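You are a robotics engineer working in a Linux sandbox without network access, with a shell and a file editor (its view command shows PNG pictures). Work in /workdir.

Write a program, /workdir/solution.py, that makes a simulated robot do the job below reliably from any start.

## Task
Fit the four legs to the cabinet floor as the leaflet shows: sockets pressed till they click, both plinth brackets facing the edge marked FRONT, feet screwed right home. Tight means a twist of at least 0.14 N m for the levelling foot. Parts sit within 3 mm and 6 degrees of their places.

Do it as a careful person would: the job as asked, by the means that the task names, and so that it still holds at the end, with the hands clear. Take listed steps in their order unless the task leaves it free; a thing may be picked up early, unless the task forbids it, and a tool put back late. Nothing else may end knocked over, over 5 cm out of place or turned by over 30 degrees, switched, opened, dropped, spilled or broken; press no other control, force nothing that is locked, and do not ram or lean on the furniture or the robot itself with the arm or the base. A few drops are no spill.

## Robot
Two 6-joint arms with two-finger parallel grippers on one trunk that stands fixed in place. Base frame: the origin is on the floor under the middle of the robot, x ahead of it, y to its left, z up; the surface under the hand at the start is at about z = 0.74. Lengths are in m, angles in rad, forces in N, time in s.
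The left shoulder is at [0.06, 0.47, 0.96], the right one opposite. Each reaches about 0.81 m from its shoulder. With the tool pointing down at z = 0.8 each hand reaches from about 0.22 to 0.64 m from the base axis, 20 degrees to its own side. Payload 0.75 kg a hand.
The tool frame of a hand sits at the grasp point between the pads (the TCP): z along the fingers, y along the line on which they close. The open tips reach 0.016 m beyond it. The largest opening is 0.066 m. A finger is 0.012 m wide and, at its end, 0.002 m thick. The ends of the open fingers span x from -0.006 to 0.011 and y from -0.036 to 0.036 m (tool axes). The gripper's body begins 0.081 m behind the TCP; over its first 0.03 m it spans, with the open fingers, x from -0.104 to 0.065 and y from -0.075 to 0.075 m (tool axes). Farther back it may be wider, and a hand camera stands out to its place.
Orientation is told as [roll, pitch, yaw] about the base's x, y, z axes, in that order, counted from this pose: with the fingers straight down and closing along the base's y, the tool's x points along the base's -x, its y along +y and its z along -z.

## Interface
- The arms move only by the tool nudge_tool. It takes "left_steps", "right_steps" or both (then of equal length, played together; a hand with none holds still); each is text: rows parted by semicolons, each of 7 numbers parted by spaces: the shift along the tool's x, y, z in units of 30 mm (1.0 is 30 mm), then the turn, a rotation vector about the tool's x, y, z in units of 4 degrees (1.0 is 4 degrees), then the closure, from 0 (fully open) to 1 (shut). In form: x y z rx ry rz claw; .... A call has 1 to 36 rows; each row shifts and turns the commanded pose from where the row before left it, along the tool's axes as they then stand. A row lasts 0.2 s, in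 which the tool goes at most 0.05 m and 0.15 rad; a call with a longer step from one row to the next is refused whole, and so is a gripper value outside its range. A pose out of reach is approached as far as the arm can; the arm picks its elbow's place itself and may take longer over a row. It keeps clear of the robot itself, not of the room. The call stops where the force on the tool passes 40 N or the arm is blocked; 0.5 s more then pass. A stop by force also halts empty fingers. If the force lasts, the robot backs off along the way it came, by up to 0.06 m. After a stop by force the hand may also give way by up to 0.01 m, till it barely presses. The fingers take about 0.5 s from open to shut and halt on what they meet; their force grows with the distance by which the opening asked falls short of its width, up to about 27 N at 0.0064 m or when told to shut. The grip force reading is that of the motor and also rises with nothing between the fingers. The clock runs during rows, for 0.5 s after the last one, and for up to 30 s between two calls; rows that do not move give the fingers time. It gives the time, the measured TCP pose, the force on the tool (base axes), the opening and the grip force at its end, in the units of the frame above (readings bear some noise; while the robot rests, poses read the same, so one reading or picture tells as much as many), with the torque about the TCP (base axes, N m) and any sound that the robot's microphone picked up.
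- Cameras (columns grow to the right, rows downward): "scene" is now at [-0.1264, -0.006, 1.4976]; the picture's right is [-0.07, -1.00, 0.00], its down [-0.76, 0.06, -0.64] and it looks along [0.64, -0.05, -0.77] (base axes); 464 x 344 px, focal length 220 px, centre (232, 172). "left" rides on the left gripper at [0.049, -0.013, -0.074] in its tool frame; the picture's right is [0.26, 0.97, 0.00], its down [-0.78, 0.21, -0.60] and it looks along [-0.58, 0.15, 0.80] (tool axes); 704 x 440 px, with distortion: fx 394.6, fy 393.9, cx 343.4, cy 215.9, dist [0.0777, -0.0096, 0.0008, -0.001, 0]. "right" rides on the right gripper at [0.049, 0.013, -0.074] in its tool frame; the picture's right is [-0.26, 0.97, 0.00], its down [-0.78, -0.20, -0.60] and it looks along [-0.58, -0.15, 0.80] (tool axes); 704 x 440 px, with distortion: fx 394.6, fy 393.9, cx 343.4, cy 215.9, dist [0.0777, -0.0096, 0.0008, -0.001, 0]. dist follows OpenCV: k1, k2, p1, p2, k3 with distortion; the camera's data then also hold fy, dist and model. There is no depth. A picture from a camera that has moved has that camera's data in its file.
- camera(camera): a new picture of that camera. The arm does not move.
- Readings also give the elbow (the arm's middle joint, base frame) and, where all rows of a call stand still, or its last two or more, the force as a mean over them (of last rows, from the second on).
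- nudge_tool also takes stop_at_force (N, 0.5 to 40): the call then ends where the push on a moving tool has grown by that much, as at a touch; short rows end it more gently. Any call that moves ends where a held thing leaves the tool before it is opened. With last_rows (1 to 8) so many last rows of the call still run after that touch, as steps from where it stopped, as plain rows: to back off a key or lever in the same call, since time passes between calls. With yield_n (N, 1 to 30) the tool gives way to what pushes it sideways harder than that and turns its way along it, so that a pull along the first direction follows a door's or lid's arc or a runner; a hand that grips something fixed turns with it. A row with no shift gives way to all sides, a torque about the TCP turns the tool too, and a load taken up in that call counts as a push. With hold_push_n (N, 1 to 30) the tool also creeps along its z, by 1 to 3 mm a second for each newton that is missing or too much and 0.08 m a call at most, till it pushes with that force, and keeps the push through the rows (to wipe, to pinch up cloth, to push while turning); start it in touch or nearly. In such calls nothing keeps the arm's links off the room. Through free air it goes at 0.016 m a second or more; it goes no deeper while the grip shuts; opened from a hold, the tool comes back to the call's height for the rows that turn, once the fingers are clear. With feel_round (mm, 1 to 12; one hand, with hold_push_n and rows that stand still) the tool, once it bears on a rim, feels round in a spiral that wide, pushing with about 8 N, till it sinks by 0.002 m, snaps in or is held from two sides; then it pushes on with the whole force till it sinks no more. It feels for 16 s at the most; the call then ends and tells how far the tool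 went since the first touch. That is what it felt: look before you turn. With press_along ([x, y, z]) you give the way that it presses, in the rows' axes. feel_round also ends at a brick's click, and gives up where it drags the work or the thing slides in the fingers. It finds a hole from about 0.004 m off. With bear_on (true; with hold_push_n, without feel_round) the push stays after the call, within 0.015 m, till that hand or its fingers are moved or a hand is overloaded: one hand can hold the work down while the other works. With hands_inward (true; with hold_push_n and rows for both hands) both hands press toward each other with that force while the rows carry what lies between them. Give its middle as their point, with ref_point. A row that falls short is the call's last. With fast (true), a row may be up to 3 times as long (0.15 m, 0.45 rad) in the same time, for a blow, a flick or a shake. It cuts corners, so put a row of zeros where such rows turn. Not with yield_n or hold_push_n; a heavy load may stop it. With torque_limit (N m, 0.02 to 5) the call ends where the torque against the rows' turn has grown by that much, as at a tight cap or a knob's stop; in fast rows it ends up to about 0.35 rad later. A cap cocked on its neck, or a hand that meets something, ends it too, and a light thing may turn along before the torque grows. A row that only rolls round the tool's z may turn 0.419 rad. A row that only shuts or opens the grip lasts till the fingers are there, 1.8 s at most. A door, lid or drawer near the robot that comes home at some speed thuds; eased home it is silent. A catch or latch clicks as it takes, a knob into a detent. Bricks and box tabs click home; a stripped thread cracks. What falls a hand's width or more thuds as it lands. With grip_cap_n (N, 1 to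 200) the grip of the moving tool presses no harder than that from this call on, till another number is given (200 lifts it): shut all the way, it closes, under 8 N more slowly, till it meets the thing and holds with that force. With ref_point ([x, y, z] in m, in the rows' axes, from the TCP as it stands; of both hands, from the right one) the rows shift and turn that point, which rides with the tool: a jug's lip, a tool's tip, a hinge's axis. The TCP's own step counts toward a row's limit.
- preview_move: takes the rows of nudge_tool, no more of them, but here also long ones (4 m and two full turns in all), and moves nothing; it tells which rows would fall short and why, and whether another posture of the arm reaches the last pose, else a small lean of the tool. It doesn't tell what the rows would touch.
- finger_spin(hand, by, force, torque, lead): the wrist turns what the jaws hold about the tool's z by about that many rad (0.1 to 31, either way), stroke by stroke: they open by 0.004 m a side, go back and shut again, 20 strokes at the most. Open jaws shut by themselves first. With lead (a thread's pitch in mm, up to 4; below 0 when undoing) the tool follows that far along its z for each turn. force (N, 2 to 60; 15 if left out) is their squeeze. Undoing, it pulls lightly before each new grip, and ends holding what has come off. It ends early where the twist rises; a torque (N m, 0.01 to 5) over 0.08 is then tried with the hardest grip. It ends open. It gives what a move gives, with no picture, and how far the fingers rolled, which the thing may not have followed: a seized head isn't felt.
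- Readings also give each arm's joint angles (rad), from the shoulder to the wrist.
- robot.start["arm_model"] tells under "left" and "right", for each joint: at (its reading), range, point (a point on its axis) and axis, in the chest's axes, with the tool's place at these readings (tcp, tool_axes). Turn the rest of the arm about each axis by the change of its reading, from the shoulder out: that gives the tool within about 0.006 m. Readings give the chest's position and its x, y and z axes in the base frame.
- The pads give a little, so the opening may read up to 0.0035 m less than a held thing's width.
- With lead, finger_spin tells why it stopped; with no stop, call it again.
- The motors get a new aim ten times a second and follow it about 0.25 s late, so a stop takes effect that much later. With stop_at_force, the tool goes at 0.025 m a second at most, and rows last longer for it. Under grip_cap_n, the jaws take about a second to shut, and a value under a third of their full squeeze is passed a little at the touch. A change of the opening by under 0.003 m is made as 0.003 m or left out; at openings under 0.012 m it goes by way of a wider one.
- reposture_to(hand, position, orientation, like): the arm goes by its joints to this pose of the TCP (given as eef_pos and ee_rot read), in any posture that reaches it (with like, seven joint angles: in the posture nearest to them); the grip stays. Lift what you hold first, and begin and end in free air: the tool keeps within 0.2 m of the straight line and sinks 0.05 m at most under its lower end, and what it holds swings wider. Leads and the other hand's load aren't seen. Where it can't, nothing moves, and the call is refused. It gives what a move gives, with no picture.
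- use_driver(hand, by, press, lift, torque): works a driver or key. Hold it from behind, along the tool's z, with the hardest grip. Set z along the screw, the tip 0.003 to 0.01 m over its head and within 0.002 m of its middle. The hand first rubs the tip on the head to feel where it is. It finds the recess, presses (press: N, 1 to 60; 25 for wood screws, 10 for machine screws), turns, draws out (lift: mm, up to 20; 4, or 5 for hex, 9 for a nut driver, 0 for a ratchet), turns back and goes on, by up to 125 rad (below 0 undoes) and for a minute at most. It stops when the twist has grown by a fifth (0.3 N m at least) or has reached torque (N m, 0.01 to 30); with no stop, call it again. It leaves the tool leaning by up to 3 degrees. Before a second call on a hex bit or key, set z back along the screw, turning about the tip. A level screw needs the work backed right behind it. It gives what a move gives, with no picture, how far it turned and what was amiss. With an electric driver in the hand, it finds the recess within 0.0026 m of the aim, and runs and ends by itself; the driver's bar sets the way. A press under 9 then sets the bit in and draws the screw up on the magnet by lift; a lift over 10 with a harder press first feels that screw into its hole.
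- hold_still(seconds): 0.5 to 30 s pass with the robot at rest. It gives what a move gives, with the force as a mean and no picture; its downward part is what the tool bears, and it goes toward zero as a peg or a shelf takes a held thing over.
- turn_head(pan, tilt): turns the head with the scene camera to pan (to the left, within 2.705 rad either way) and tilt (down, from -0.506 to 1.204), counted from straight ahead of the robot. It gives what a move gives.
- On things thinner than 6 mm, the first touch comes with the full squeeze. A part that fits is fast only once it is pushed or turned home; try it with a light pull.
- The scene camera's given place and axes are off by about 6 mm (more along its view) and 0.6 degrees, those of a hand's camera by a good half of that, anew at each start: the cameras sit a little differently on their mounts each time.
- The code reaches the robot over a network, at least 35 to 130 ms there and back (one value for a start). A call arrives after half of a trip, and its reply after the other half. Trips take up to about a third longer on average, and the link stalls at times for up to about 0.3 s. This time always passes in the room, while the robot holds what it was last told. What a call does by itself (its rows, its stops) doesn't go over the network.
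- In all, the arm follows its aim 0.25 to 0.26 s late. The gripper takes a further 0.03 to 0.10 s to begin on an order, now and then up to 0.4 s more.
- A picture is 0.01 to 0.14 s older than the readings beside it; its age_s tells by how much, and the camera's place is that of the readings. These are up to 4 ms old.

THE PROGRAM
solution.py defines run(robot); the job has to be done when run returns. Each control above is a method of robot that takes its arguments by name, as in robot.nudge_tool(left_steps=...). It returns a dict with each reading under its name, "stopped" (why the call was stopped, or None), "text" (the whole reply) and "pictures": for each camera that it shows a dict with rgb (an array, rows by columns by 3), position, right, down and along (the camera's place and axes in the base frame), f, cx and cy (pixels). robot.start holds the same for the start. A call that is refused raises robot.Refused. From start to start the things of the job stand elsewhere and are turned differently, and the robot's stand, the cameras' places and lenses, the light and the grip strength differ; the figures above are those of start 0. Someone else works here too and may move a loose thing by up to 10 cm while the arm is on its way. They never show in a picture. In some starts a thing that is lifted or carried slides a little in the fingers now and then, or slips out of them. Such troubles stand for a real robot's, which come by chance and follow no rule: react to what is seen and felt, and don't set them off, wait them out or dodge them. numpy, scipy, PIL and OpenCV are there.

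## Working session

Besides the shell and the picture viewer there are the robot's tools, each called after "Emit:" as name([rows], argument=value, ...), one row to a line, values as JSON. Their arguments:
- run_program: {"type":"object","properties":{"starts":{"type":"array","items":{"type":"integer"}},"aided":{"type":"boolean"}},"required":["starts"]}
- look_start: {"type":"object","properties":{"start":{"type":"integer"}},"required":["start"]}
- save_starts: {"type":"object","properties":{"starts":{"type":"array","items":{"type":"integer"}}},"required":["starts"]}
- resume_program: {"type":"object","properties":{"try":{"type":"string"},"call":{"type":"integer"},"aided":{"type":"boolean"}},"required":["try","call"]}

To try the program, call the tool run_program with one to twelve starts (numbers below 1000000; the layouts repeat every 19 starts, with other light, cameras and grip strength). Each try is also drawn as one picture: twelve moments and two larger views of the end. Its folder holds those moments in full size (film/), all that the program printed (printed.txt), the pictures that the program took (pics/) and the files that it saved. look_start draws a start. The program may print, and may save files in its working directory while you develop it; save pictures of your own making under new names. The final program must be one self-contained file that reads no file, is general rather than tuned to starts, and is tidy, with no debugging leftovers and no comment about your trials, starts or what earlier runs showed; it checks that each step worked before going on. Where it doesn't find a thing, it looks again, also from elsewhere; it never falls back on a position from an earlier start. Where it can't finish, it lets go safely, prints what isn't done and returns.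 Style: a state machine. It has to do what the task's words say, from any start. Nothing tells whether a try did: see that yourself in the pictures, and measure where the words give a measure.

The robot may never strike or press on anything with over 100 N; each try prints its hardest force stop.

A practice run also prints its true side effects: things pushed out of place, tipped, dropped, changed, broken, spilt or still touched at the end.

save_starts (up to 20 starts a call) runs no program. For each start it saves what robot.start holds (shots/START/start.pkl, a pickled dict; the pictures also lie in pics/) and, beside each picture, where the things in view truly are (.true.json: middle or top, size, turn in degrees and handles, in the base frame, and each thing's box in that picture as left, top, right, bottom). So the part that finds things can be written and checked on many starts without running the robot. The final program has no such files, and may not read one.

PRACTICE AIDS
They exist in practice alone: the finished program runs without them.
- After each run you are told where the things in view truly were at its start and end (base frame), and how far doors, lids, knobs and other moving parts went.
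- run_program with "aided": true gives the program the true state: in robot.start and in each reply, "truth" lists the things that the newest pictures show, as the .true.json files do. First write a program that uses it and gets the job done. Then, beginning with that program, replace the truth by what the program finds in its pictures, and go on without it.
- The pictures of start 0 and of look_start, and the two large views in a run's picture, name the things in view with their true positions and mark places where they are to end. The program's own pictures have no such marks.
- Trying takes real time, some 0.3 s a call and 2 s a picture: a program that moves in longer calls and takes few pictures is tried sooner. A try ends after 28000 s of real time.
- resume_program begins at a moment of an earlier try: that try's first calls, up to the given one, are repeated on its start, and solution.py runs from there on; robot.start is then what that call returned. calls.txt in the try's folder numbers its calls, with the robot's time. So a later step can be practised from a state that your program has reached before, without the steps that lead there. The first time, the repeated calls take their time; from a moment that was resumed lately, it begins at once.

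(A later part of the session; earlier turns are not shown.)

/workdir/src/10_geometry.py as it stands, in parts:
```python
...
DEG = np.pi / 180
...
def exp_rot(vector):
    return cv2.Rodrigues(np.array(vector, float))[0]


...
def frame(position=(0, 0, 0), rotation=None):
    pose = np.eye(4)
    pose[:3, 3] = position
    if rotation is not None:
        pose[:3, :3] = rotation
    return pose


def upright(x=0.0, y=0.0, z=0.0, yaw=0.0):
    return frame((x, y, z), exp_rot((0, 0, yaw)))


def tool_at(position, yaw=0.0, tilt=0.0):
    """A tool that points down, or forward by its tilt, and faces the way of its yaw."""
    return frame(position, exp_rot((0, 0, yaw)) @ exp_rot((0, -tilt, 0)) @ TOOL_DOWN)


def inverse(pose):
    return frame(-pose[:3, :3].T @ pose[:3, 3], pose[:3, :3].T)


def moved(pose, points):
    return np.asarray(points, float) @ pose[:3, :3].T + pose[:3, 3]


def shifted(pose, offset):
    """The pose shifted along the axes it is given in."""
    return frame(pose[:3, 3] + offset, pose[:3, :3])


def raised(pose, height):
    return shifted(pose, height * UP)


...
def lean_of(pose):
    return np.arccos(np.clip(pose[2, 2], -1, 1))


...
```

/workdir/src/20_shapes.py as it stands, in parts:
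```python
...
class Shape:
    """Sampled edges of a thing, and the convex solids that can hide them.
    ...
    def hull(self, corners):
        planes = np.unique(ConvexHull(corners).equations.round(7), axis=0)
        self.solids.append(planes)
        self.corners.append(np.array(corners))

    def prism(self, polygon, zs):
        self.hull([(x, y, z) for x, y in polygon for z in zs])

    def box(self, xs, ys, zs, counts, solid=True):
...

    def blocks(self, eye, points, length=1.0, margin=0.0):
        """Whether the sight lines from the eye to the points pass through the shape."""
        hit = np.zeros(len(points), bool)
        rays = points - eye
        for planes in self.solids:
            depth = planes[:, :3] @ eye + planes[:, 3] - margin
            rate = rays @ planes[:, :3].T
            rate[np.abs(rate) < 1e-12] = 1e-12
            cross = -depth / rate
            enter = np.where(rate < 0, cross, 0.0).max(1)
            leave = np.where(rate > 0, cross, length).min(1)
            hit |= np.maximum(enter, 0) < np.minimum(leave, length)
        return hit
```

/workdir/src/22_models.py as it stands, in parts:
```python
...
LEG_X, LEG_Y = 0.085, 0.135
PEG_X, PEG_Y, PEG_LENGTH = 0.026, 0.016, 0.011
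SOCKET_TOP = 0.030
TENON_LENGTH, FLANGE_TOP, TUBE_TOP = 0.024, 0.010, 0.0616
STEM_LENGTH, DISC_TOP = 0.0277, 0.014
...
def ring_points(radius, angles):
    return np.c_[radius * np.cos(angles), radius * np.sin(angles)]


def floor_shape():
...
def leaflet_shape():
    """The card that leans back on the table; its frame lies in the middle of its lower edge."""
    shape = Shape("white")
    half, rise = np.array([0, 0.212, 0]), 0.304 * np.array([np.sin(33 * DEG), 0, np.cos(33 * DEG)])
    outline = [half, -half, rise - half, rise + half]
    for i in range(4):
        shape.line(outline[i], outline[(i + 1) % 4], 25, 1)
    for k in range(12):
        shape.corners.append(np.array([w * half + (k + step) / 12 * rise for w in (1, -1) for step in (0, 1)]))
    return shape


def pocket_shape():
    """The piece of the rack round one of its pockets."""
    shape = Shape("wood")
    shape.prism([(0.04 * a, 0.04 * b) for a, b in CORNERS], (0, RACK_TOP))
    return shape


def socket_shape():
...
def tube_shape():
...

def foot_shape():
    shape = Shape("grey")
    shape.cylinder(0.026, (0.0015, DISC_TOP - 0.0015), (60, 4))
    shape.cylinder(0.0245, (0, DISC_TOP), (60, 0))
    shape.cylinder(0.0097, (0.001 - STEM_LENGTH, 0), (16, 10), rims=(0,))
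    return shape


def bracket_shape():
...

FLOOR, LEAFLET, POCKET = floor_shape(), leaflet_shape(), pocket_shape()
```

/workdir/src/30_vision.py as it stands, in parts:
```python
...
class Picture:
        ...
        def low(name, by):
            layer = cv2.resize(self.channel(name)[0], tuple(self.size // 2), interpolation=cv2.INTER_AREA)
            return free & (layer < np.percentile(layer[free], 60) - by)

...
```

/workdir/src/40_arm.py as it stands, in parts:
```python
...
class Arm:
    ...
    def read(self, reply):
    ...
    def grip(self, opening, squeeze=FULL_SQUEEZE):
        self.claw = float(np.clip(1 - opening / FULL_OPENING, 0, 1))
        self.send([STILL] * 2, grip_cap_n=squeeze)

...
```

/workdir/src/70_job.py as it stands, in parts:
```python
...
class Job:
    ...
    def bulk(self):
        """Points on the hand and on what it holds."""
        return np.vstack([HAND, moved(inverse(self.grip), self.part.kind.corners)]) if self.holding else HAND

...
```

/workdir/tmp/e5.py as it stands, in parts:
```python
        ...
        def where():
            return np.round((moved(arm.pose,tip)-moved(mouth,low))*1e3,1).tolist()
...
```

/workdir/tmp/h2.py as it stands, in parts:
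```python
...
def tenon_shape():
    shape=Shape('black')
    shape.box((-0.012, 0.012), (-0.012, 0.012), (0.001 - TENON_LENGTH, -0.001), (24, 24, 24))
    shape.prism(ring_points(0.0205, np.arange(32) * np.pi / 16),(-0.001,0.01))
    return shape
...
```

```bash
cd /workdir; sed -n 321,600p src/70_job.py; cat dev/debug.py dev/lib.py tmp/rs.py
```

```text
            def pusher(offset, tilt):
                return floor @ tool_at(np.add((-FLOOR_HALF[0], 0, -0.009), offset), 0, tilt * DEG) @ frame(-FINGERTIP)

            start = pusher((-0.016, 0, 0), 4)
            self.travel(arm, raised(start, 0.035))
            arm.line_up(start, FINGERTIP, (0.016, 0.006, 0), 0)
            arm.follow(pusher((0, 0, 0), 4), pusher(way * (1, 1, 0), 4 + 150 * way[0]), speed=0.04)
            pushed = moved(inverse(floor) @ arm.pose, FINGERTIP) + (FLOOR_HALF[0], 0, 0)
            bench.survey.loosen(8, 4, floor @ frame(pushed))
            arm.move(shifted(arm.pose, (-0.012, 0, 0.01)), shifted(arm.pose, (-0.012, 0, 0.04)), speed=0.08)
        return self.square_brackets

    def square_brackets(self):
        """The brackets turn freely on their tubes: two fingertips on the plate set each square to the front."""
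        for arm, leg in zip(self.arms, FRONT_LEGS):
            bracket = self.bench.fitted(BRACKET, leg)
            for _ in range(4):
                off = self.side_view(bracket)
                bracket.fast = off is not None and abs(off[5]) < 2 * DEG
                if bracket.fast:
                    break
                face = bracket.pose @ tool_at((BRACKET.corners[:, 0].min(), 0, 0.007), 0, 30 * DEG) @ frame(-FINGERTIP)
                ahead = self.bench.floor[:3, 0]
                arm.grip(0.034)
                arm.move(shifted(face, -0.03 * ahead))
                for distance in (0.02, 0.014):
                    arm.move(shifted(face, -distance * ahead))
                arm.follow(shifted(face, 0.004 * ahead), speed=0.02)
                log("squared", f6(gap(face, arm.pose)), arm.force)  #dbg
                arm.follow(shifted(face, -0.02 * ahead), speed=0.04)
                arm.grip(FULL_OPENING)
        return None

    def recover(self):
        """Opens the hand that has lost its part, and goes looking for that."""
        self.holding = False
        self.trouble = [self.last_held, self.arm.pose[:3, 3]]
        self.setback("a %s slipped out" % self.part.kind.name)
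        self.arm.grip(FULL_OPENING)
        for spot in self.trouble:
            self.bench.forget(spot, 0.1)
        return self.search

    # Steps that the states share

    def open_legs(self, kind):
        return [leg for leg in kind.legs if not self.bench.fitted(kind, leg) and (self.drawn or leg in FRONT_LEGS)]

    def routes(self, kind, without=()):
        return Routes(self.arms, self.bench.terrain(without=without), kind, self.bench.floor, self.open_legs(kind))

    def lose(self, part, why):
        """Gives up what was known round a part that is not as expected."""
        self.setback(why)
        self.trouble, part.leg = [part.middle], None
        self.bench.forget(part.middle, 0.4 if part.racked else 0.12)
        self.bench.pockets = [] if part.racked else self.bench.pockets
        return self.search

    def overview(self):
        """A picture of the head camera and the floor's pose in it; the head turns till it is found."""
        for pan, tilt in (None, None), (0, 0.85), (0.25, 0.7), (-0.25, 1.0):
            if pan is not None:
                self.robot.turn_head(pan=pan, tilt=tilt)
            picture = Picture(self.robot.camera(camera="scene")["pictures"]["scene"])
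            floor = find_floor(picture)
            if floor is not None:
                return picture, floor
        raise Stuck("the cabinet floor was not found")

    def track_floor(self, arm, picture):
        """Measures the floor in the arm's picture. If it is not there, it is sought from farther off, and False returned."""
        bench = self.bench
        bench.survey.loosen(2, 0.6)
        if bench.sight_floor(arm, picture):
            return True
        self.setback("the floor is not where it was")
        self.travel(arm, view_for(arm, PARKED))
        bench.survey.loosen(15, 3, self.overview()[1])
        for view in FLOOR_VIEWS[:2]:
            self.travel(arm, raised(view_for(arm, view, bench.floor[:3, 3]), 0.04))
            again = arm.look()
            again.screens = picture.screens
            bench.sight_floor(arm, again)
        return False

    def park(self, arm):
        parked = view_for(arm, PARKED)
        if arm.claw < 1 and (abs(arm.pose[1, 3]) < 0.3 or arm.pose[2, 3] < 0.93):
            arm.move(*way_over(arm, parked, self.bench.terrain(0.016), HAND, EMPTY_HEIGHT))

    def travel(self, arm, target):
        """Takes an arm over everything to the target, after the other one has made way."""
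        self.park(self.arms[arm is self.arms[0]])
        if apart(arm.pose, target) < 0.03 and np.linalg.norm(gap(arm.pose, target)[3:]) < 10 * DEG:
            arrived = arm.move(target)
        else:
            arrived = arm.move(*way_over(arm, target, self.bench.terrain(0.016), self.bulk(), 0 if self.holding else EMPTY_HEIGHT))
        self.check_hold()
        if not arrived:
            self.setback("the %s arm was stopped on its way" % arm.side)
            arm.move(raised(arm.pose, 0.04))
            self.travel(arm, target)

    def viewpoint(self, part, grip):
        """Where the open hand stands clear above a part, and has it in full view."""
        target = part.pose @ grip
        rise = moved(part.pose, part.kind.corners)[:, 2].max() + 0.016 - moved(target, HAND)[:, 2].min()
        view = target @ frame((0.012, 0, -rise))
        view = raised(view, target[2, 3] + rise - view[2, 3])
        return raised(view, max(0.014 - self.bench.terrain().clearance(view, HAND), 0))

    def close_on(self, arm, part, grip, squeeze=FULL_SQUEEZE):
        """Comes down round a part and shuts the fingers; if they do not find it, they open and rise again."""
        target = part.pose @ grip
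        arm.move(raised(target, 0.014), speed=0.1)
        if apart(arm.pose, raised(target, 0.014)) < 0.009:
            arm.line_up(target, PAD, (0.005, 0, 0, 0, 0), 0.002)
        log("close_on", f6(gap(target, arm.pose)))  #dbg
        if apart(arm.pose, target) < 0.005:
            arm.grip(0, squeeze)
            if -0.004 < arm.opening - part.kind.width < 0.002:
                return True
        arm.grip(FULL_OPENING)
        arm.move(raised(arm.pose, 0.05), speed=0.1)
        return False

    def take_hold(self, part, arm=None, squeeze=FULL_SQUEEZE):
        """Grips a fitted part as uprightly as an arm can; a foot dead on its axis, for turning."""
        kind, bench = part.kind, self.bench
        grips = np.array([tool_at((0, 0, 0.005), turn * DEG) for turn in ALL_ROUND]) if kind is FOOT else kind.grips
        terrain = bench.terrain(without=[part])
        costs = {one: effort(one, part.pose @ grips, terrain) + 2 * kind.misfit(grips) for one in ([arm] if arm else self.arms)}
        self.arm = arm = min(costs, key=lambda one: costs[one].min())
        self.grip = grips[costs[arm].argmin()]
        if costs[arm].min() == np.inf:
            raise Stuck("a fitted %s is out of reach" % kind.name)
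        for _ in range(3):
            self.travel(arm, self.lookout(self.viewpoint(bench.placed(part), self.grip), part.place))
            if self.track_floor(arm, arm.look()):
                self.travel(arm, self.viewpoint(bench.placed(part), self.grip))
                if self.close_on(arm, part, self.grip, squeeze):
                    return True
        return False

    def let_go(self, arm):
        self.holding = False
        arm.grip(FULL_OPENING)
        arm.move(raised(arm.pose, 0.025), speed=0.08)

    def check_hold(self):
        if self.holding and self.arm.opening < self.part.kind.width - 0.008:
            raise Dropped
        self.last_held = self.arm.pose[:3, 3] if self.holding else None

    def above_place(self):
        return raised(self.bench.floor @ self.place @ self.grip, 0.02 + (self.part.kind.lead if self.leg else 0))

    def lookout(self, above, place):
        """A pose near the given one from where the camera can well measure a place on the floor."""
        arm, terrain, rated = self.arm, self.bench.terrain(), []
        for turn in (0, 30, -30, 60, -60, 90, -90):
            turned = frame(above[:3, 3], exp_rot(turn * DEG * UP) @ above[:3, :3])
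            back = unit(turned[:3, 0] * (1, 1, 0))
            for behind, aside in np.mgrid[0:0.17:0.04, -0.04:0.05:0.04].reshape(2, -1).T:
                view = arm.within_reach(shifted(turned, behind * back + aside * np.cross(UP, back)), 0.96)
                view = raised(view, max(0.012 - terrain.clearance(view, self.bulk()), 0))
                cost = 10 * apart(view, above) + abs(turn) / 20 + effort(arm, view[None], terrain)[0] / 5
                if cost < min([entry[0] for entry in rated], default=np.inf):
                    cost += self.bench.blur(self.past_part(arm.sited(arm.lens, view)), place[:3, 3])
                rated.append((cost, turn, view))
        cost, turn, view = min(rated, key=lambda entry: entry[0])
        log("lookout", round(cost, 1), turn, round(apart(view, above), 3))  #dbg
        return view

    def past_part(self, picture):
        if self.holding:
            picture.screens.append((self.part.kind.shape, inverse(self.arm.mount) @ inverse(self.grip), 0.002))
        return picture

    def bulk(self):
        """Points on the hand and on what it holds."""
        return np.vstack([HAND, moved(inverse(self.grip), self.part.kind.corners)]) if self.holding else HAND

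    def feasible(self):
        tool = self.bench.floor @ self.place @ self.grip
        return effort(self.arm, tool[None], self.bench.terrain())[0] + (self.part.kind.misfit(self.grip) if self.leg else 0) < np.inf

    def measure_grip(self, picture):
        """Finds how the part lies between the fingers; it may have slid along them or swung round their line."""
        arm, kind = self.arm, self.part.kind
        pads = transport(self.grip @ frame(PAD))
        turn = transport(frame(kind.centre))[:, 5] * (4 if kind is BRACKET else 1) * DEG
        for wider in (1, 3):
            sigma = np.r_[2.5e-3 * wider, 0.7e-3, 2.5e-3 * wider, 1 * DEG, 3 * DEG * wider, 0.5 * DEG]
            doubt = pads @ np.diag(sigma ** 2) @ pads.T + np.outer(turn, turn)
            fit = locate(picture, kind.shape, inverse(arm.mount) @ inverse(self.grip), doubt, 1500 * wider)
            log("held", kind.name, round(fit.match, 2), int(fit.support), f6(gap(inverse(self.grip), arm.mount @ fit.pose)), arm.opening)  #dbg
            if fit.match > 0.7:
                break
        shot(picture, "held", [(kind.shape, fit.pose)])  #dbg
        if fit.match > 0.5:
            self.grip = inverse(arm.mount @ fit.pose)

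    def seek(self, mouth):
        """Brings the part down on the mouth of its seat, and circles it there under a light push till it has sunk in."""
        arm, kind = self.arm, self.part.kind
        tip = moved(inverse(self.grip), (0, 0, kind.corners[:, 2].min()))
        arm.line_up(mouth @ self.grip, tip, [0.011, 0.008, 0.005] + [0.003] * 5, 0.0011)
        self.check_hold()
        arm.anchor(0.75)
        arm.follow(raised(mouth @ self.grip, -0.001))
        depth = 0.0
        for radius, turn, push in CIRCLES:
            ring = ring_points(radius / 1e3, np.arange(8) * np.pi / 4)
            arm.press(*[mouth @ upright(x, y, -0.001 - max(depth, 0), turn * kind.yaw_doubt) @ self.grip
                        for x, y in [(0, 0), *ring, (0, 0)]], push=push)
            self.check_hold()
            depth = -self.height_over(mouth @ self.grip)
            if depth > min(0.3 * kind.lead, 0.008):
                return True
        return False

    def height_over(self, target):
        height = self.arm.pose[2, 3] - target[2, 3]
        log("height", f6(np.r_[self.arm.pose[:3, 3] - target[:3, 3], gap(target, self.arm.pose)[3:]]), self.arm.force, self.arm.clicks)  #dbg
        return height

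    def bear_down(self, kind, target, clicks):
        """Presses harder and harder till a socket clicks, or another part is all the way down."""
        arm = self.arm
        for push in kind.pushes:
            steady = arm.press(raised(target, max(arm.pose[2, 3] - target[2, 3] - 0.004, 0)), push=push)
            down = self.height_over(target) < 0.002
            if not steady or (arm.clicks > clicks if kind is SOCKET else down):
                break
        arm.press(target)
        return down or arm.clicks > clicks

    def side_view(self, part):
        """Looks at a fitted part from the front, and notes how proud it stands. Gives the twist
        by which it is off its place, or None if it is not there."""
        bench = self.bench
        arm = self.arms[part.leg[1] < 0]
        for offset, tilt in ((-0.075, 0, 0.05), 20), ((-0.05, 0.02 * arm.sign, 0.06), 10), ((-0.09, -0.02 * arm.sign, 0.06), 15):
            view = bench.floor @ on_leg(part.leg, part.place[2, 3] + part.kind.centre[2]) @ tool_at(offset, 0, tilt * DEG)
            view = arm.within_reach(view, 0.95)
            self.travel(arm, raised(view, max(0.012 - bench.terrain().clearance(view, HAND), 0)))
            picture = arm.look()
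            if bench.blur(picture, part.place[:3, 3]) > 10 or self.track_floor(arm, picture):
                fit = bench.examine(picture, bench.placed(part), 1.5, 10 if part.kind is BRACKET else 1, height=5)
                log("side", part.kind.name, round(fit.match, 2), int(fit.support), f6(gap(part.pose, fit.seen)))  #dbg
                shot(picture, "side", [(part.kind.shape, fit.pose)])  #dbg
                if fit.match > 0.55 and fit.support > 40:
                    off = gap(bench.floor @ part.place, fit.seen)
                    part.proud = off[2] * (off[2] > 0.003)
                    return off
        return None

    def withdraw(self):
        """Sets down what is held, and takes both hands clear."""
        if self.holding:
            self.place = inverse(self.bench.floor) @ self.part.pose
            self.set_down()
        for arm in self.arms:
            if arm.claw > 0:
                self.let_go(arm)
        for arm in self.arms if self.bench else []:
            self.park(arm)

    def report(self):
        undone = ["%s of the %s %s leg" % (kind.name, "front" if leg[0] < 0 else "back", "left" if leg[1] > 0 else "right")
                  for kind in KINDS for leg in kind.legs if not (self.bench and getattr(self.bench.fitted(kind, leg), "fast", False))]
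        print("Not done: " + ", ".join(undone) if undone else "All four legs are fitted.")


def run(robot):
    robot = Tap(robot)  #dbg
    Job(robot).run()
# development-only helpers, prepended to dev builds
import time, pickle, os, traceback
np.set_printoptions(precision=4,suppress=True,linewidth=200)
_LOG=[None]; _N=[0]; _SHOTS=[True]
def f6(t): return np.round(np.asarray(t)*np.r_[[1e3]*3,[1/DEG]*3],1).tolist()
def xyz(p): return [round(p[0,3],4),round(p[1,3],4),round(p[2,3],4),round(yaw_of(p)/DEG,1),round(lean_of(p)/DEG,1)]
def log(*a):
    if _LOG[0] is not None:
        _LOG[0].write(' '.join(str(x) for x in a).replace('np.float64','')+'\n'); _LOG[0].flush()
def shot(pic,tag,items):
    if _LOG[0] is None or not _SHOTS[0]: return
    im=(255*(pic.rgb/255.)**0.6).astype(np.uint8)
    for shape,pose in items:
        o=Outline(pic,shape,pose)
        for p,s in zip(o.pixels,o.sides): cv2.circle(im,(int(p[0]*16),int(p[1]*16)),12,(255,0,0) if s else (0,255,255),-1,cv2.LINE_AA,4)
    k=0
    while os.path.exists('v%03d_%s%s.jpg'%(_N[0],tag,k or '')): k+=1
    cv2.imwrite('v%03d_%s%s.jpg'%(_N[0],tag,k or ''),im[::-1,::-1,::-1] if pic.size[0]>500 else im[...,::-1])
def keep(tag,obj):
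    if _LOG[0] is not None: pickle.dump(obj,open('k%03d_%s.pkl'%(_N[0],tag),'wb'))
def plain(pic): return dict(rgb=pic.rgb.astype(np.uint8),focal=pic.focal,centre=pic.centre,dist=pic.dist,pose=pic.pose)
class Tap:
    def __init__(s,robot):
        s.r=robot; s.start=robot.start; s.Refused=robot.Refused; s.truth=robot.start.get('truth'); s.t0=time.time()
        _LOG[0]=open('log.txt','w'); cv2.setNumThreads(1)
        with open('raw.pkl','wb') as f: pickle.dump(('start',{},{**{x:v for x,v in s.start.items() if x not in('pictures','truth')},'pictures':{h:{**p,'rgb':p['rgb'][:2,:2]} for h,p in (s.start.get('pictures') or {}).items()}}),f)
    def __getattr__(s,name):
        def call(**k):
            t=time.time(); r=getattr(s.r,name)(**k); _N[0]+=1
            if r.get('truth'): s.truth=r['truth']
            with open('raw.pkl','ab') as f: pickle.dump((name,k,{x:v for x,v in r.items() if x not in('pictures','truth')}),f)
            extra=[l for l in r['text'].split('\n') if not any(l.startswith(x) for x in ('left_','right_','time_s','chest','head pan','truth','stops so far')) and 'joints allow' not in l]
            a=' '.join('%s=%s'%(x,v if not x.endswith('steps') else len(v.split(';'))) for x,v in k.items())
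            h='left' if 'left_steps' in k or k.get('hand')=='left' else 'right'
            if name=='camera': log('#%d'%_N[0],'cam',a,[l for l in extra if l.startswith('heard')] or '')
            else: log('#%d'%_N[0],'t=%s/%d/%d'%(r.get('time_s'),time.time()-s.t0,time.process_time()),name[:6],a,*[r.get(h+x) for x in('_eef_pos','_wrist_force','_opening')],' '.join(extra)[:300])
            return r
        return call

import io
def _named(): return {**{k.name:k for k in KINDS},'FLOOR':FLOOR,'LEAFLET':LEAFLET,'POCKET':POCKET,**{'c'+c.__name__:c for c in (Job,Arm,Bench,Survey,Part,Picture)}}
def snapshot(job):
    names={id(v):k for k,v in _named().items()}; cls=(Job,Arm,Bench,Survey,Part,Picture); seen={}
    def enc(o):
        if id(o) in names and not isinstance(o,(int,float,str)): return ('@',names[id(o)])
        if isinstance(o,cls):
            if id(o) in seen: return ('&',seen[id(o)])
            seen[id(o)]=n=len(seen); return ('#',n,'c'+type(o).__name__,{k:enc(v) for k,v in o.__dict__.items() if k not in('rgb','channels','screens','first')})
        if isinstance(o,list): return ('[',[enc(v) for v in o])
        if isinstance(o,tuple): return ('(',[enc(v) for v in o])
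        return ('=',o)
    return enc(job)
def restore(data):
    names=_named(); seen={}
    def dec(e):
        if e[0]=='@': return names[e[1]]
        if e[0]=='&': return seen[e[1]]
        if e[0]=='#':
            o=seen[e[1]]=object.__new__(names[e[2]])
            for k,v in e[3].items(): setattr(o,k,dec(v))
            return o
        if e[0]=='[': return [dec(v) for v in e[1]]
        if e[0]=='(': return tuple(dec(v) for v in e[1])
        return e[1]
    return dec(data)
def revive_job(robot,run,call):
    state,data=pickle.load(open('/workdir/runs/%s/k%03d_job.pkl'%(run,call),'rb')); job=restore(data); job.robot=robot; _N[0]=call
    for arm in job.arms: arm.robot=robot
    return job,getattr(job,state)
def advance(job,state,until):
    for a in job.arms: a.load=STILL
    while state and state.__name__!=until:
        log('== STATE',state.__name__)
        try: state=state()
        except Dropped: state=job.recover
    return state
import glob, os, sys, pickle, json, time
import numpy as np, cv2
from scipy.spatial import ConvexHull
from scipy.spatial.transform import Rotation
from scipy.optimize import least_squares
np.set_printoptions(precision=4,suppress=True,linewidth=170)
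for _f in sorted(glob.glob('/workdir/src/[0-9]*.py')):
    exec(compile(open(_f).read(),_f,'exec'),globals())
    if _f.endswith('10_geometry.py'): exec(open('/workdir/dev/debug.py').read(),globals())
def save(n,rgb): cv2.imwrite('/workdir/tmp/'+n,np.ascontiguousarray(rgb[...,::-1]))
def readpose(r,h): return frame(r[h+'_eef_pos'],Rotation.from_euler('xyz',r[h+'_ee_rot']).as_matrix()@TOOL_DOWN)
def draw(pic,items,scale=1,gamma=0.6,flip=True):
    im=(255*(pic.rgb/255.)**gamma).astype(np.uint8)
    im=cv2.resize(im,None,fx=scale,fy=scale,interpolation=cv2.INTER_CUBIC)
    for shape,pose,*col in items:
        o=Outline(pic,shape,pose)
        for p,s in zip(o.pixels,o.sides):
            q=(p+0.5)*scale-0.5
            cv2.circle(im,(int(q[0]*16),int(q[1]*16)),int(12*max(1,scale/2)),col[0] if col else ((255,0,0) if s else (0,255,255)),-1,cv2.LINE_AA,4)
    return np.ascontiguousarray(im[::-1,::-1]) if flip else im
def sheet(ims,cols,name='m.png',labels=None):
    H=max(i.shape[0] for i in ims);W=max(i.shape[1] for i in ims)
    ims=[np.ascontiguousarray(np.pad(i,((0,H-i.shape[0]),(0,W-i.shape[1]),(0,0)))) for i in ims]
    if labels:
        for i,l in zip(ims,labels): cv2.putText(i,str(l),(4,14),0,0.5,(255,255,0),1)
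    while len(ims)%cols: ims.append(ims[0]*0)
    save(name,np.vstack([np.hstack(ims[i:i+cols]) for i in range(0,len(ims),cols)]))
def start(i): return pickle.load(open(f'/workdir/shots/{i}/start.pkl','rb'))
def truth(i):
    th={}
    for c in ['scene','left','right']:
        for t in json.load(open(f'/workdir/shots/{i}/pics/000_{c}.true.json'))['things']:
            th[(t['name'],tuple(t['centre']))]=t
    return list(th.values())
def calibrate(build,params,free,views,sigma,iters=4,reach=3,pri=0.003):
    """views: list of [picture, pose]; fits the free params of build(params) with a pose per view."""
    params=dict(params); p0=dict(params)
    for it in range(iters):
        shape=build(**params); alt=[build(**{**params,k:params[k]+1e-5}) for k in free]
        H=np.eye(len(free))/pri**2; g=np.array([p0[k]-params[k] for k in free])/pri**2; rs=[]
        for v in views:
            pic=v[0]; f=refine(pic,shape,v[1],doubt_of(sigma),reaches=(5,3,2) if it==0 else (3,2)); v[1]=pose=f.pose
            o=Outline(pic,shape,pose)
            if len(o.points)<8: continue
            off,w=find_edges(pic,shape.colour,o,reach)
            px,J=pose_slopes(pic,pose,o.points,o.normals)
            eye=inverse(pose)[:3,3]
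            A=np.stack([np.sum((pic.pixels(moved(pose,a.samples(eye)[0][o.index]))-px)*o.normals,1)/1e-5 for a in alt],1)
            w=w/(1+(off/(0.5*reach))**2)**2
            Hjj=J.T@(J*w[:,None])+np.diag(sigma**-2.); Hja=J.T@(A*w[:,None])
            H+=A.T@(A*w[:,None])-Hja.T@np.linalg.solve(Hjj,Hja); g+=A.T@(w*off)-Hja.T@np.linalg.solve(Hjj,J.T@(w*off))
            rs.append(np.sqrt((w*off**2).sum()/w.sum()))
        d=np.linalg.solve(H,g)
        for k,x in zip(free,d): params[k]+=x
    sd=np.sqrt(np.diag(np.linalg.inv(H)))
    print('rms %.2f'%np.mean(rs),' '.join('%s=%.2f(%.2f)'%(k,params[k]*1e3,s*1e3) for k,s in zip(free,sd)))
    return params
def load_pic(path):
    d=json.load(open(path[:-4]+'.json')); d['rgb']=cv2.imread(path)[...,::-1]; return d

def revive(d):
    p=Picture(dict(rgb=d['rgb'],f=d['focal'][0],fy=d['focal'][1],cx=d['centre'][0],cy=d['centre'][1],dist=d['dist'],position=d['pose'][:3,3],right=d['pose'][:3,0],down=d['pose'][:3,1],along=d['pose'][:3,2]))
    return p
def pic_of(run,n):
    """The picture of the Tap's call n."""
    cams=[int(l.split()[0][1:]) for l in open(run+'/log.txt') if l.startswith('#') and ' cam ' in l]
    files=sorted((f for f in glob.glob(run+'/pics/*.png') if not os.path.basename(f).startswith('000_')),key=lambda f:int(os.path.basename(f).split('_')[0]))
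    return Picture(load_pic(files[len(files)-len(cams)+cams.index(n)]))
def run(robot):
    robot=Tap(robot); job,state=revive_job(robot,RUN,CALL)
    for a in job.arms: a.lowest_rise=0.1532
    job.trouble=[] if not isinstance(job.trouble,list) else job.trouble
    job.first=state; job.run()
```

```bash
cd /workdir; ls runs | tail -15; ls runs/037_start29 | head -20; ls runs/037_start29 | wc -l; cat tmp/h2.py; cat lg.py; df -h /workdir | tail -1
```

```text
034_start7
035_start7
036_start7
037_start25
037_start26
037_start27
037_start28
037_start29
037_start30
037_start31
037_start32
037_start33
037_start34
037_start35
037_start36
calls.txt
film
film.png
k029_stock.pkl
k031_stock.pkl
k033_stock.pkl
k035_stock.pkl
k038_stock.pkl
k040_stock.pkl
k042_job.pkl
k042_stock.pkl
k068_job.pkl
k086_job.pkl
k114_job.pkl
k136_job.pkl
k163_job.pkl
k182_job.pkl
k192_job.pkl
k196_job.pkl
k196_stock.pkl
223
exec(open('dev/lib.py').read())
items=pickle.load(open('tmp/held_tubes.pkl','rb'))
def tenon_shape():
    shape=Shape('black')
    shape.box((-0.012, 0.012), (-0.012, 0.012), (0.001 - TENON_LENGTH, -0.001), (24, 24, 24))
    shape.prism(ring_points(0.0205, np.arange(32) * np.pi / 16),(-0.001,0.01))
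    return shape
TENON=tenon_shape()
def scan(pic,pose):
    out=[]
    for yaw in np.arange(-45,45,3):
        p=pose@upright(yaw=yaw*DEG)
        f=refine(pic,TENON,p,doubt_of(spread(0.4,0.4,0.1,0.5)),reaches=(3,2))
        out.append((yaw,f.match,f.support,f.pose))
    return out
ims=[];labels=[];last=None
for s,pick,n,side,tilt,pose,m in items:
    pic=pic_of('/workdir/runs/037_start'+s,n)
    out=scan(pic,pose); b=max(out,key=lambda o:o[2]*o[1])
    far=max(o[2]*o[1] for o in out if abs(wrap(o[0]-b[0],90))>10)
    if (s,pick)!=last: print(); print(s,pick,side[0],tilt,end=' ')
    last=(s,pick)
    print('| %3d %.2f %2d r%.2f'%(b[0],b[1],b[2],far/max(b[1]*b[2],1e-6)),end=' ')
    if len(ims)<40 and s in('25','26'):
        im=draw(pic,[(TENON,b[3])],scale=2); c=(pic.size-pic.pixels(moved(pose,(0,0,-0.012))))*2
        x=int(np.clip(c[0]-120,0,1408-240)); ims.append(im[-150:,x:x+240]); labels.append('%s %d t%d %d'%(s,n,tilt,b[0]))
sheet(ims,6,labels=labels)
"""lg.py run start [from_call [to_call]] [-a] [-g regex] : condensed log"""
import sys,re,glob
a=[x for x in sys.argv[1:]]; g=None
if '-g' in a: i=a.index('-g'); g=a[i+1]; del a[i:i+2]
full='-a' in a; tr='-t' in a; a=[x for x in a if x not in('-a','-t')]
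d=glob.glob('/workdir/runs/%03d_start%s'%(int(a[0]),a[1]))[0]; lo=int(a[2]) if len(a)>2 else 0; hi=int(a[3]) if len(a)>3 else 99999
n=0; out=[]
for l in open(d+'/log.txt'):
    l=l.rstrip().replace('(','').replace(')','').replace(', ',' ').replace('-0.0 ','0 ').replace(' 0.0 ',' 0 ')
    if l.startswith('#'):
        n=int(l.split()[0][1:])
        if not full and not any(w in l for w in ('stopped','heard','short','finger_','commanded')) or ' cam ' in l: continue
        l=re.sub(r't=([\d.]+)/\d+/\d+',r'\1s',l).replace('nudge_ ','').replace('_steps','')
    elif l.startswith('truth') and not tr: continue
    elif l.startswith('== STATE'): l='==%d %s'%(n,l[9:])
    if lo<=n<=hi and (g is None or re.search(g,l)): out.append((('%d '%n) if g and l[0] not in '#=' else '')+l[:330])
print('\n'.join(out))
/dev/vda        252G  4.3G   77G   6% /
```

View /workdir/start0/pics/000_scene.png

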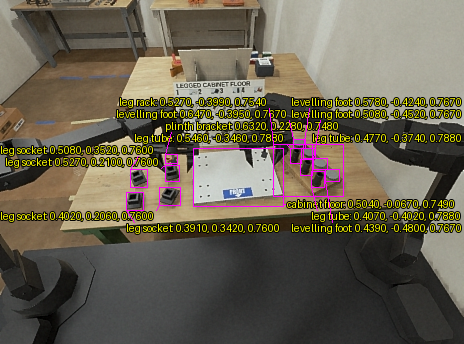

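```bash
cd /workdir; cp -r src tmp/src_037; python3 - <<'E'
import re
p='src/20_shapes.py'; s=open(p).read()
a=s.index('    def blocks(self')
s=s[:a]+'''    def entries(self, eye, points, length=1.0, margin=0.0):
        """At what share of their way the lines from the eye to the points enter the shape; endless if they miss it."""
        shares, rays = np.full(len(points), np.inf), points - eye
        for planes in self.solids:
            depth = planes[:, :3] @ eye + planes[:, 3] - margin
            rate = rays @ planes[:, :3].T
            rate[np.abs(rate) < 1e-12] = 1e-12
            cross = -depth / rate
            enter = np.where(rate < 0, cross, 0.0).max(1, initial=0.0)
            leave = np.where(rate > 0, cross, length).min(1, initial=length)
            shares = np.where(enter < leave, np.minimum(shares, enter), shares)
        return shares

    def blocks(self, eye, points, length=1.0, margin=0.0):
        """Whether the sight lines from the eye to the points pass through the shape."""
        return self.entries(eye, points, length, margin) < np.inf
'''
open(p,'w').write(s)
p='src/22_models.py'; s=open(p).read()
s=s.replace('''    for k in range(12):
        shape.corners.append(np.array([w * half + (k + step) / 12 * rise for w in (1, -1) for step in (0, 1)]))
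''','''    for k in range(12):
        shape.hull([w * half + (k + step) / 12 * rise + (x, 0, 0) for w in (1, -1) for step in (0, 1) for x in (0, 0.002)])
''')
s=s.replace('''def foot_shape():''','''def tenon_shape():
    """A tube's square end alone, and the flange that hides most of it."""
    shape = Shape("black")
    shape.box((-0.012, 0.012), (-0.012, 0.012), (0.001 - TENON_LENGTH, -0.001), (24, 24, 24))
    shape.prism(ring_points(0.0205, np.arange(32) * np.pi / 16), (-0.001, FLANGE_TOP))
    return shape


def foot_shape():''')
s=s.replace('''


FLOOR, LEAFLET, POCKET = floor_shape(), leaflet_shape(), pocket_shape()''','''

FLOOR, LEAFLET, POCKET, TENON = floor_shape(), leaflet_shape(), pocket_shape(), tenon_shape()''')
open(p,'w').write(s)
E
cat > src/50_kinds.py <<'E'
# ----------------------------------------------------------------------------
# The kinds of part, the ways to hold them and the ways they can rest
# ----------------------------------------------------------------------------

PAD = np.array([0.0033, 0, 0.008])
FINGERTIP = np.array([-0.0014, 0, 0.016])
THREAD_PITCH, THREAD_LENGTH = 0.003, 0.0117
LEGS = [(-1, 1), (-1, -1), (1, 1), (1, -1)]
FRONT_LEGS = LEGS[:2]
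ALL_ROUND = range(0, 360, 15)
WORKING_TILTS = (0, 8, 15, 22, 29, 36, 43, 50)
RIGHTING_TILTS = range(57, 332, 7)


def finger_face(margin):
    """Points on the inner face of a finger that is widened by a margin, midway between the two."""
    return np.array([(x, 0, 0.016 + margin - 0.051 * share) for share in np.linspace(0, 1, 18)
                     for x in np.linspace(-0.0014 - margin - 0.0182 * share, 0.0083 + margin + 0.0104 * share, 11)])


def grips_at(height, turns, tilts, cost=0.0):
    """Tool poses that grip a part on its axis, from each turn and with each tilt, and what each costs."""
    return [(tool_at((0, 0, height), turn * DEG, tilt * DEG) @ frame(-PAD), cost) for turn in turns for tilt in tilts]


class Kind:
    """seat is how high the part's frame stands over the floor once it is put in, lead how far it
    slides to get there, and pushes are the forces that are tried on it in turn; the tool may be
    tilted by fit_tilt for that. A lean is a turn about the part's x and y, in degrees: stances
    gives each lean at which it can be let go, with the lean that it then tips into."""

    def __init__(self, name, shape, legs, symmetry, seat, lead, pushes, fit_tilt, grips, stances,
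                 yaw_doubt=0, racked=None):
        self.name, self.shape, self.legs, self.symmetry = name, shape, legs, symmetry
        self.seat, self.lead, self.pushes, self.racked = seat, lead, pushes, racked
        self.fit_tilt, self.yaw_doubt = fit_tilt * DEG, yaw_doubt * DEG
        self.round = symmetry > 2
        self.corners = np.vstack(shape.corners)
        self.bulk = Shape(shape.colour)
        self.bulk.hull(self.corners)
        self.centre = moved(grips[0][0], PAD)
        roomy = finger_face(0.0025)
        clean = [grip for grip in grips if self.width(grip[0], roomy) < self.width(grip[0], PAD[None]) + 0.001]
        self.grips, self.awkward = map(np.array, zip(*clean))
        self.releases = np.array([self.standing(lean) for lean in stances])
        self.tipping = np.array([self.tip(lean, rest) for lean, rest in stances.items()])
        self.rests = [self.standing(lean) for lean, rest in stances.items() if lean == rest]

    def width(self, grip, face=finger_face(0.0)):
        """How far apart the fingers stay when they shut on the part."""
        return sum(1 - self.shape.entries(moved(grip, (0, w, 0)), moved(grip, face), length=2).min() for w in (1, -1))

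    def standing(self, lean):
        """The pose at which the part touches the level z = 0 with that lean."""
        pose = frame(rotation=exp_rot(np.radians((*lean, 0))))
        return raised(pose, -moved(pose, self.corners)[:, 2].min())

    def tip(self, lean, rest):
        """The step in its own frame by which the part tips over its lowest corner."""
        before, after = self.standing(lean), self.standing(rest)
        corner = self.corners[moved(before, self.corners)[:, 2].argmin()]
        return inverse(before) @ shifted(after, (moved(before, corner) - moved(after, corner)) * (1, 1, 0))

    def settled(self, pose):
        """Where the part comes to rest when it is let go at that pose."""
        return pose @ self.tipping[np.argmax(self.releases[:, 2, :3] @ pose[2, :3])]

    def misfit(self, grips):
        """What it costs to put the part in with these grips."""
        tilt = np.arccos(np.clip(-grips[..., 2, 2], -1, 1))
        firm = grips[..., 2, :] @ (*PAD, 1) < self.corners[:, 2].max() + 0.002
        return np.where(firm & (tilt < self.fit_tilt), 2 * (tilt / self.fit_tilt) ** 2, np.inf)


def stable(*leans):
    return {lean: lean for lean in ((0, 0),) + leans}


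SOCKET = Kind(
    "socket", socket_shape(), LEGS, symmetry=2, seat=0.0, lead=PEG_LENGTH, pushes=(12, 22, 30, 35, 45), fit_tilt=18,
    grips=(grips_at(0.021, (0, 180), WORKING_TILTS) + grips_at(0.021, (90, 270), WORKING_TILTS, 0.2)
           + grips_at(0.021, (0, 90, 180, 270), RIGHTING_TILTS, 1) + grips_at(0.0025, (0, 180), RIGHTING_TILTS, 1)),
    stances={**stable((107.5, 0), (0, 125.6), (0, 180)), (18, 0): (0, 0), (0, 14): (0, 0), (0, 28): (0, 0)},
    yaw_doubt=1.5)
TUBE = Kind(
    "tube", tube_shape(), LEGS, symmetry=4, seat=SOCKET_TOP, lead=TENON_LENGTH, pushes=(12, 22, 30), fit_tilt=18,
    grips=grips_at(0.040, ALL_ROUND, WORKING_TILTS) + grips_at(0.040, (0, 180), RIGHTING_TILTS, 1),
    stances=stable((0, 94.5), (0, 180)), yaw_doubt=7, racked=0.030)
BRACKET = Kind(
    "bracket", bracket_shape(), FRONT_LEGS, symmetry=1, seat=SOCKET_TOP + FLANGE_TOP, lead=TUBE_TOP - FLANGE_TOP,
    pushes=(3, 10), fit_tilt=26,
    grips=(sum((grips_at(0.011, (off, 180 + off), WORKING_TILTS, (off / 25) ** 2) for off in range(-33, 34, 11)), [])
           + grips_at(0.011, (0, 180), RIGHTING_TILTS, 1)),
    stances={**stable((0, -90)), (0, -25): (0, 0)})
FOOT = Kind(
    "foot", foot_shape(), LEGS, symmetry=12, seat=SOCKET_TOP + TUBE_TOP + THREAD_LENGTH,
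    lead=STEM_LENGTH - THREAD_LENGTH, pushes=(2, 6), fit_tilt=26,
    grips=(grips_at(0.008, ALL_ROUND, WORKING_TILTS) + grips_at(0.006, (0, 180), RIGHTING_TILTS, 1)
           + grips_at(-0.016, (0, 180), RIGHTING_TILTS, 1)),
    stances={**stable((0, 60), (0, 180)), (0, 82): (0, 60)}, racked=0.034)
KINDS = [SOCKET, TUBE, BRACKET, FOOT]


def on_leg(leg, height, yaw=0.0):
    """A pose on a leg's axis, in the floor's frame."""
    return upright(leg[0] * LEG_X, leg[1] * LEG_Y, height, yaw)


class Part:
    """A part on the bench. merit tells how well it was seen, and a stray one may lean on something.
    Once it is fitted it has a leg and a place in the floor's frame, and stands proud of that until it is fast."""

    def __init__(self, kind, pose, racked=False, stray=False, merit=0.0):
        self.kind, self.pose, self.racked, self.stray, self.merit = kind, pose, racked, stray, merit
        self.leg = self.place = None
        self.proud, self.fast = 0.0, False

    @property
    def middle(self):
        return moved(self.pose, self.kind.centre)

    @property
    def erect(self):
        return lean_of(self.pose) < 25 * DEG
E
cat > tmp/g1.py <<'E'
import time; t=time.time()
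exec(open('dev/lib.py').read()); print('load',time.time()-t)
for k in KINDS:
    print(k.name,len(k.grips),k.centre)
    d={}
    for g,c in zip(k.grips,k.awkward):
        h=round(moved(g,PAD)[2],4); y=g[:3,1]; turn=round(np.arctan2(-y[0],y[1])/DEG)%360
        f=exp_rot((0,0,-turn*DEG))@g[:3,2]; tilt=round(np.arctan2(f[0],-f[2])/DEG)%360
        d.setdefault((h,turn,round(k.width(g),3)),[]).append(tilt)
    for key,v in d.items():
        if k.round and key[1] not in (0,180): continue
        print('  ',key,v)
    for r in k.rests:
        z=np.sort(moved(r,k.corners)[:,2]); low=moved(r,k.corners); low=low[low[:,2]<0.0006]
        print('  rest',round(lean_of(r)/DEG,1),r[2,3].round(4),np.ptp(low[:,:2],axis=0))
E
python3 tmp/g1.py
```

```text
load 1.940201759338379
socket 166 [0.    0.    0.021]
   (np.float64(0.021), 0, np.float64(0.04)) [0, 8, 15, 22, 29, 36, 43, 50, 57, 64, 71, 78, 85, 281, 288, 295, 302, 309, 316, 323, 330]
   (np.float64(0.021), 180, np.float64(0.04)) [0, 8, 15, 22, 29, 36, 43, 50, 57, 64, 71, 78, 85, 281, 288, 295, 302, 309, 316, 323, 330]
   (np.float64(0.021), 90, np.float64(0.04)) [0, 8, 15, 22, 29, 36, 43, 50, 57, 64, 71, 78, 85, 92, 281, 288, 295, 302, 309, 316, 323, 330]
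   (np.float64(0.021), 270, np.float64(0.04)) [0, 8, 15, 22, 29, 36, 43, 50, 57, 64, 71, 78, 85, 92, 281, 288, 295, 302, 309, 316, 323, 330]
   (np.float64(0.0025), 0, np.float64(0.056)) [57, 64, 71, 78, 85, 92, 99, 106, 113, 120, 127, 134, 141, 148, 155, 162, 169, 176, 183, 190, 197, 204, 211, 218, 225, 232, 239, 246, 253, 260, 267, 274, 281, 288, 295, 302, 309, 316, 323, 330]
   (np.float64(0.0025), 180, np.float64(0.056)) [57, 64, 71, 78, 85, 92, 99, 106, 113, 120, 127, 134, 141, 148, 155, 162, 169, 176, 183, 190, 197, 204, 211, 218, 225, 232, 239, 246, 253, 260, 267, 274, 281, 288, 295, 302, 309, 316, 323, 330]
  rest 0.0 0.011 [0.052 0.032]
  rest 107.5 0.0282 [0.076  0.0265]
  rest 125.6 0.0338 [0.031 0.056]
  rest 180.0 0.03 [0.0402 0.0402]
tube 244 [0.   0.   0.04]
   (np.float64(0.04), 0, np.float64(0.032)) [0, 8, 15, 22, 29, 36, 43, 50, 57, 64, 71, 78, 85, 92, 99, 106, 113, 120, 127, 134, 239, 246, 253, 260, 267, 274, 281, 288, 295, 302, 309, 316, 323, 330]
   (np.float64(0.04), 180, np.float64(0.032)) [0, 8, 15, 22, 29, 36, 43, 50, 57, 64, 71, 78, 85, 92, 99, 106, 113, 120, 127, 134, 239, 246, 253, 260, 267, 274, 281, 288, 295, 302, 309, 316, 323, 330]
  rest 0.0 0.023 [0.024 0.024]
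  rest 94.5 0.0207 [0.0516 0.0078]
  rest 180.0 0.0616 [0.0306 0.0306]
bracket 130 [0.    0.    0.011]
   (np.float64(0.011), 327, np.float64(0.042)) [0]
   (np.float64(0.011), 147, np.float64(0.042)) [15, 22]
   (np.float64(0.011), 338, np.float64(0.042)) [0, 8, 15, 22, 29]
   (np.float64(0.011), 158, np.float64(0.042)) [0, 8, 15, 22, 29, 36, 43, 50]
   (np.float64(0.011), 349, np.float64(0.042)) [0, 8, 15, 22, 29, 36, 43]
   (np.float64(0.011), 169, np.float64(0.042)) [0, 8, 15, 22, 29, 36, 43, 50]
   (np.float64(0.011), 0, np.float64(0.042)) [0, 8, 15, 22, 29, 36, 43, 50, 155, 162, 169, 176, 183, 190, 197, 204, 211, 218, 225, 232, 239, 246, 253, 260, 267, 274, 281, 288, 295, 302, 309, 316, 323, 330]
   (np.float64(0.011), 180, np.float64(0.042)) [0, 8, 15, 22, 29, 36, 43, 50, 57, 64, 71, 78, 85, 92, 99, 106, 113, 120, 127, 134, 141, 148, 155, 162, 169, 176, 183, 190, 197, 204, 211, 218, 323, 330]
   (np.float64(0.011), 11, np.float64(0.042)) [0, 8, 15, 22, 29, 36, 43]
   (np.float64(0.011), 191, np.float64(0.042)) [0, 8, 15, 22, 29, 36, 43, 50]
   (np.float64(0.011), 22, np.float64(0.042)) [0, 8, 15, 22, 29]
   (np.float64(0.011), 202, np.float64(0.042)) [0, 8, 15, 22, 29, 36, 43, 50]
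   (np.float64(0.011), 33, np.float64(0.042)) [0]
   (np.float64(0.011), 213, np.float64(0.042)) [15, 22]
  rest 0.0 0.0 [0.047  0.0476]
  rest 90.0 0.0324 [0.015  0.0476]
foot 324 [0.    0.    0.008]
   (np.float64(0.008), 0, np.float64(0.052)) [0, 8, 15, 22, 29, 36, 43, 50]
   (np.float64(0.008), 180, np.float64(0.052)) [0, 8, 15, 22, 29, 36, 43, 50]
   (np.float64(0.006), 0, np.float64(0.052)) [57, 64, 71, 78, 85, 92, 99, 106, 113, 120, 127, 134, 141, 148, 155, 162, 169, 176, 183, 190, 197, 204, 211, 218, 225, 232, 239, 246, 253, 260, 267, 274, 281, 288, 295, 302, 309, 316, 323, 330]
   (np.float64(0.006), 180, np.float64(0.052)) [57, 64, 71, 78, 85, 92, 99, 106, 113, 120, 127, 134, 141, 148, 155, 162, 169, 176, 183, 190, 197, 204, 211, 218, 225, 232, 239, 246, 253, 260, 267, 274, 281, 288, 295, 302, 309, 316, 323, 330]
   (np.float64(-0.016), 0, np.float64(0.019)) [99, 106, 113, 120, 127, 134, 141, 148, 155, 162, 169, 176, 183, 190, 197, 204, 211, 218, 225, 232, 239, 246, 253, 260, 267, 274]
   (np.float64(-0.016), 180, np.float64(0.019)) [99, 106, 113, 120, 127, 134, 141, 148, 155, 162, 169, 176, 183, 190, 197, 204, 211, 218, 225, 232, 239, 246, 253, 260, 267, 274]
  rest 0.0 0.0267 [0.0194 0.0194]
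  rest 60.0 0.0218 [0.0327 0.0101]
  rest 180.0 0.014 [0.049 0.049]
```

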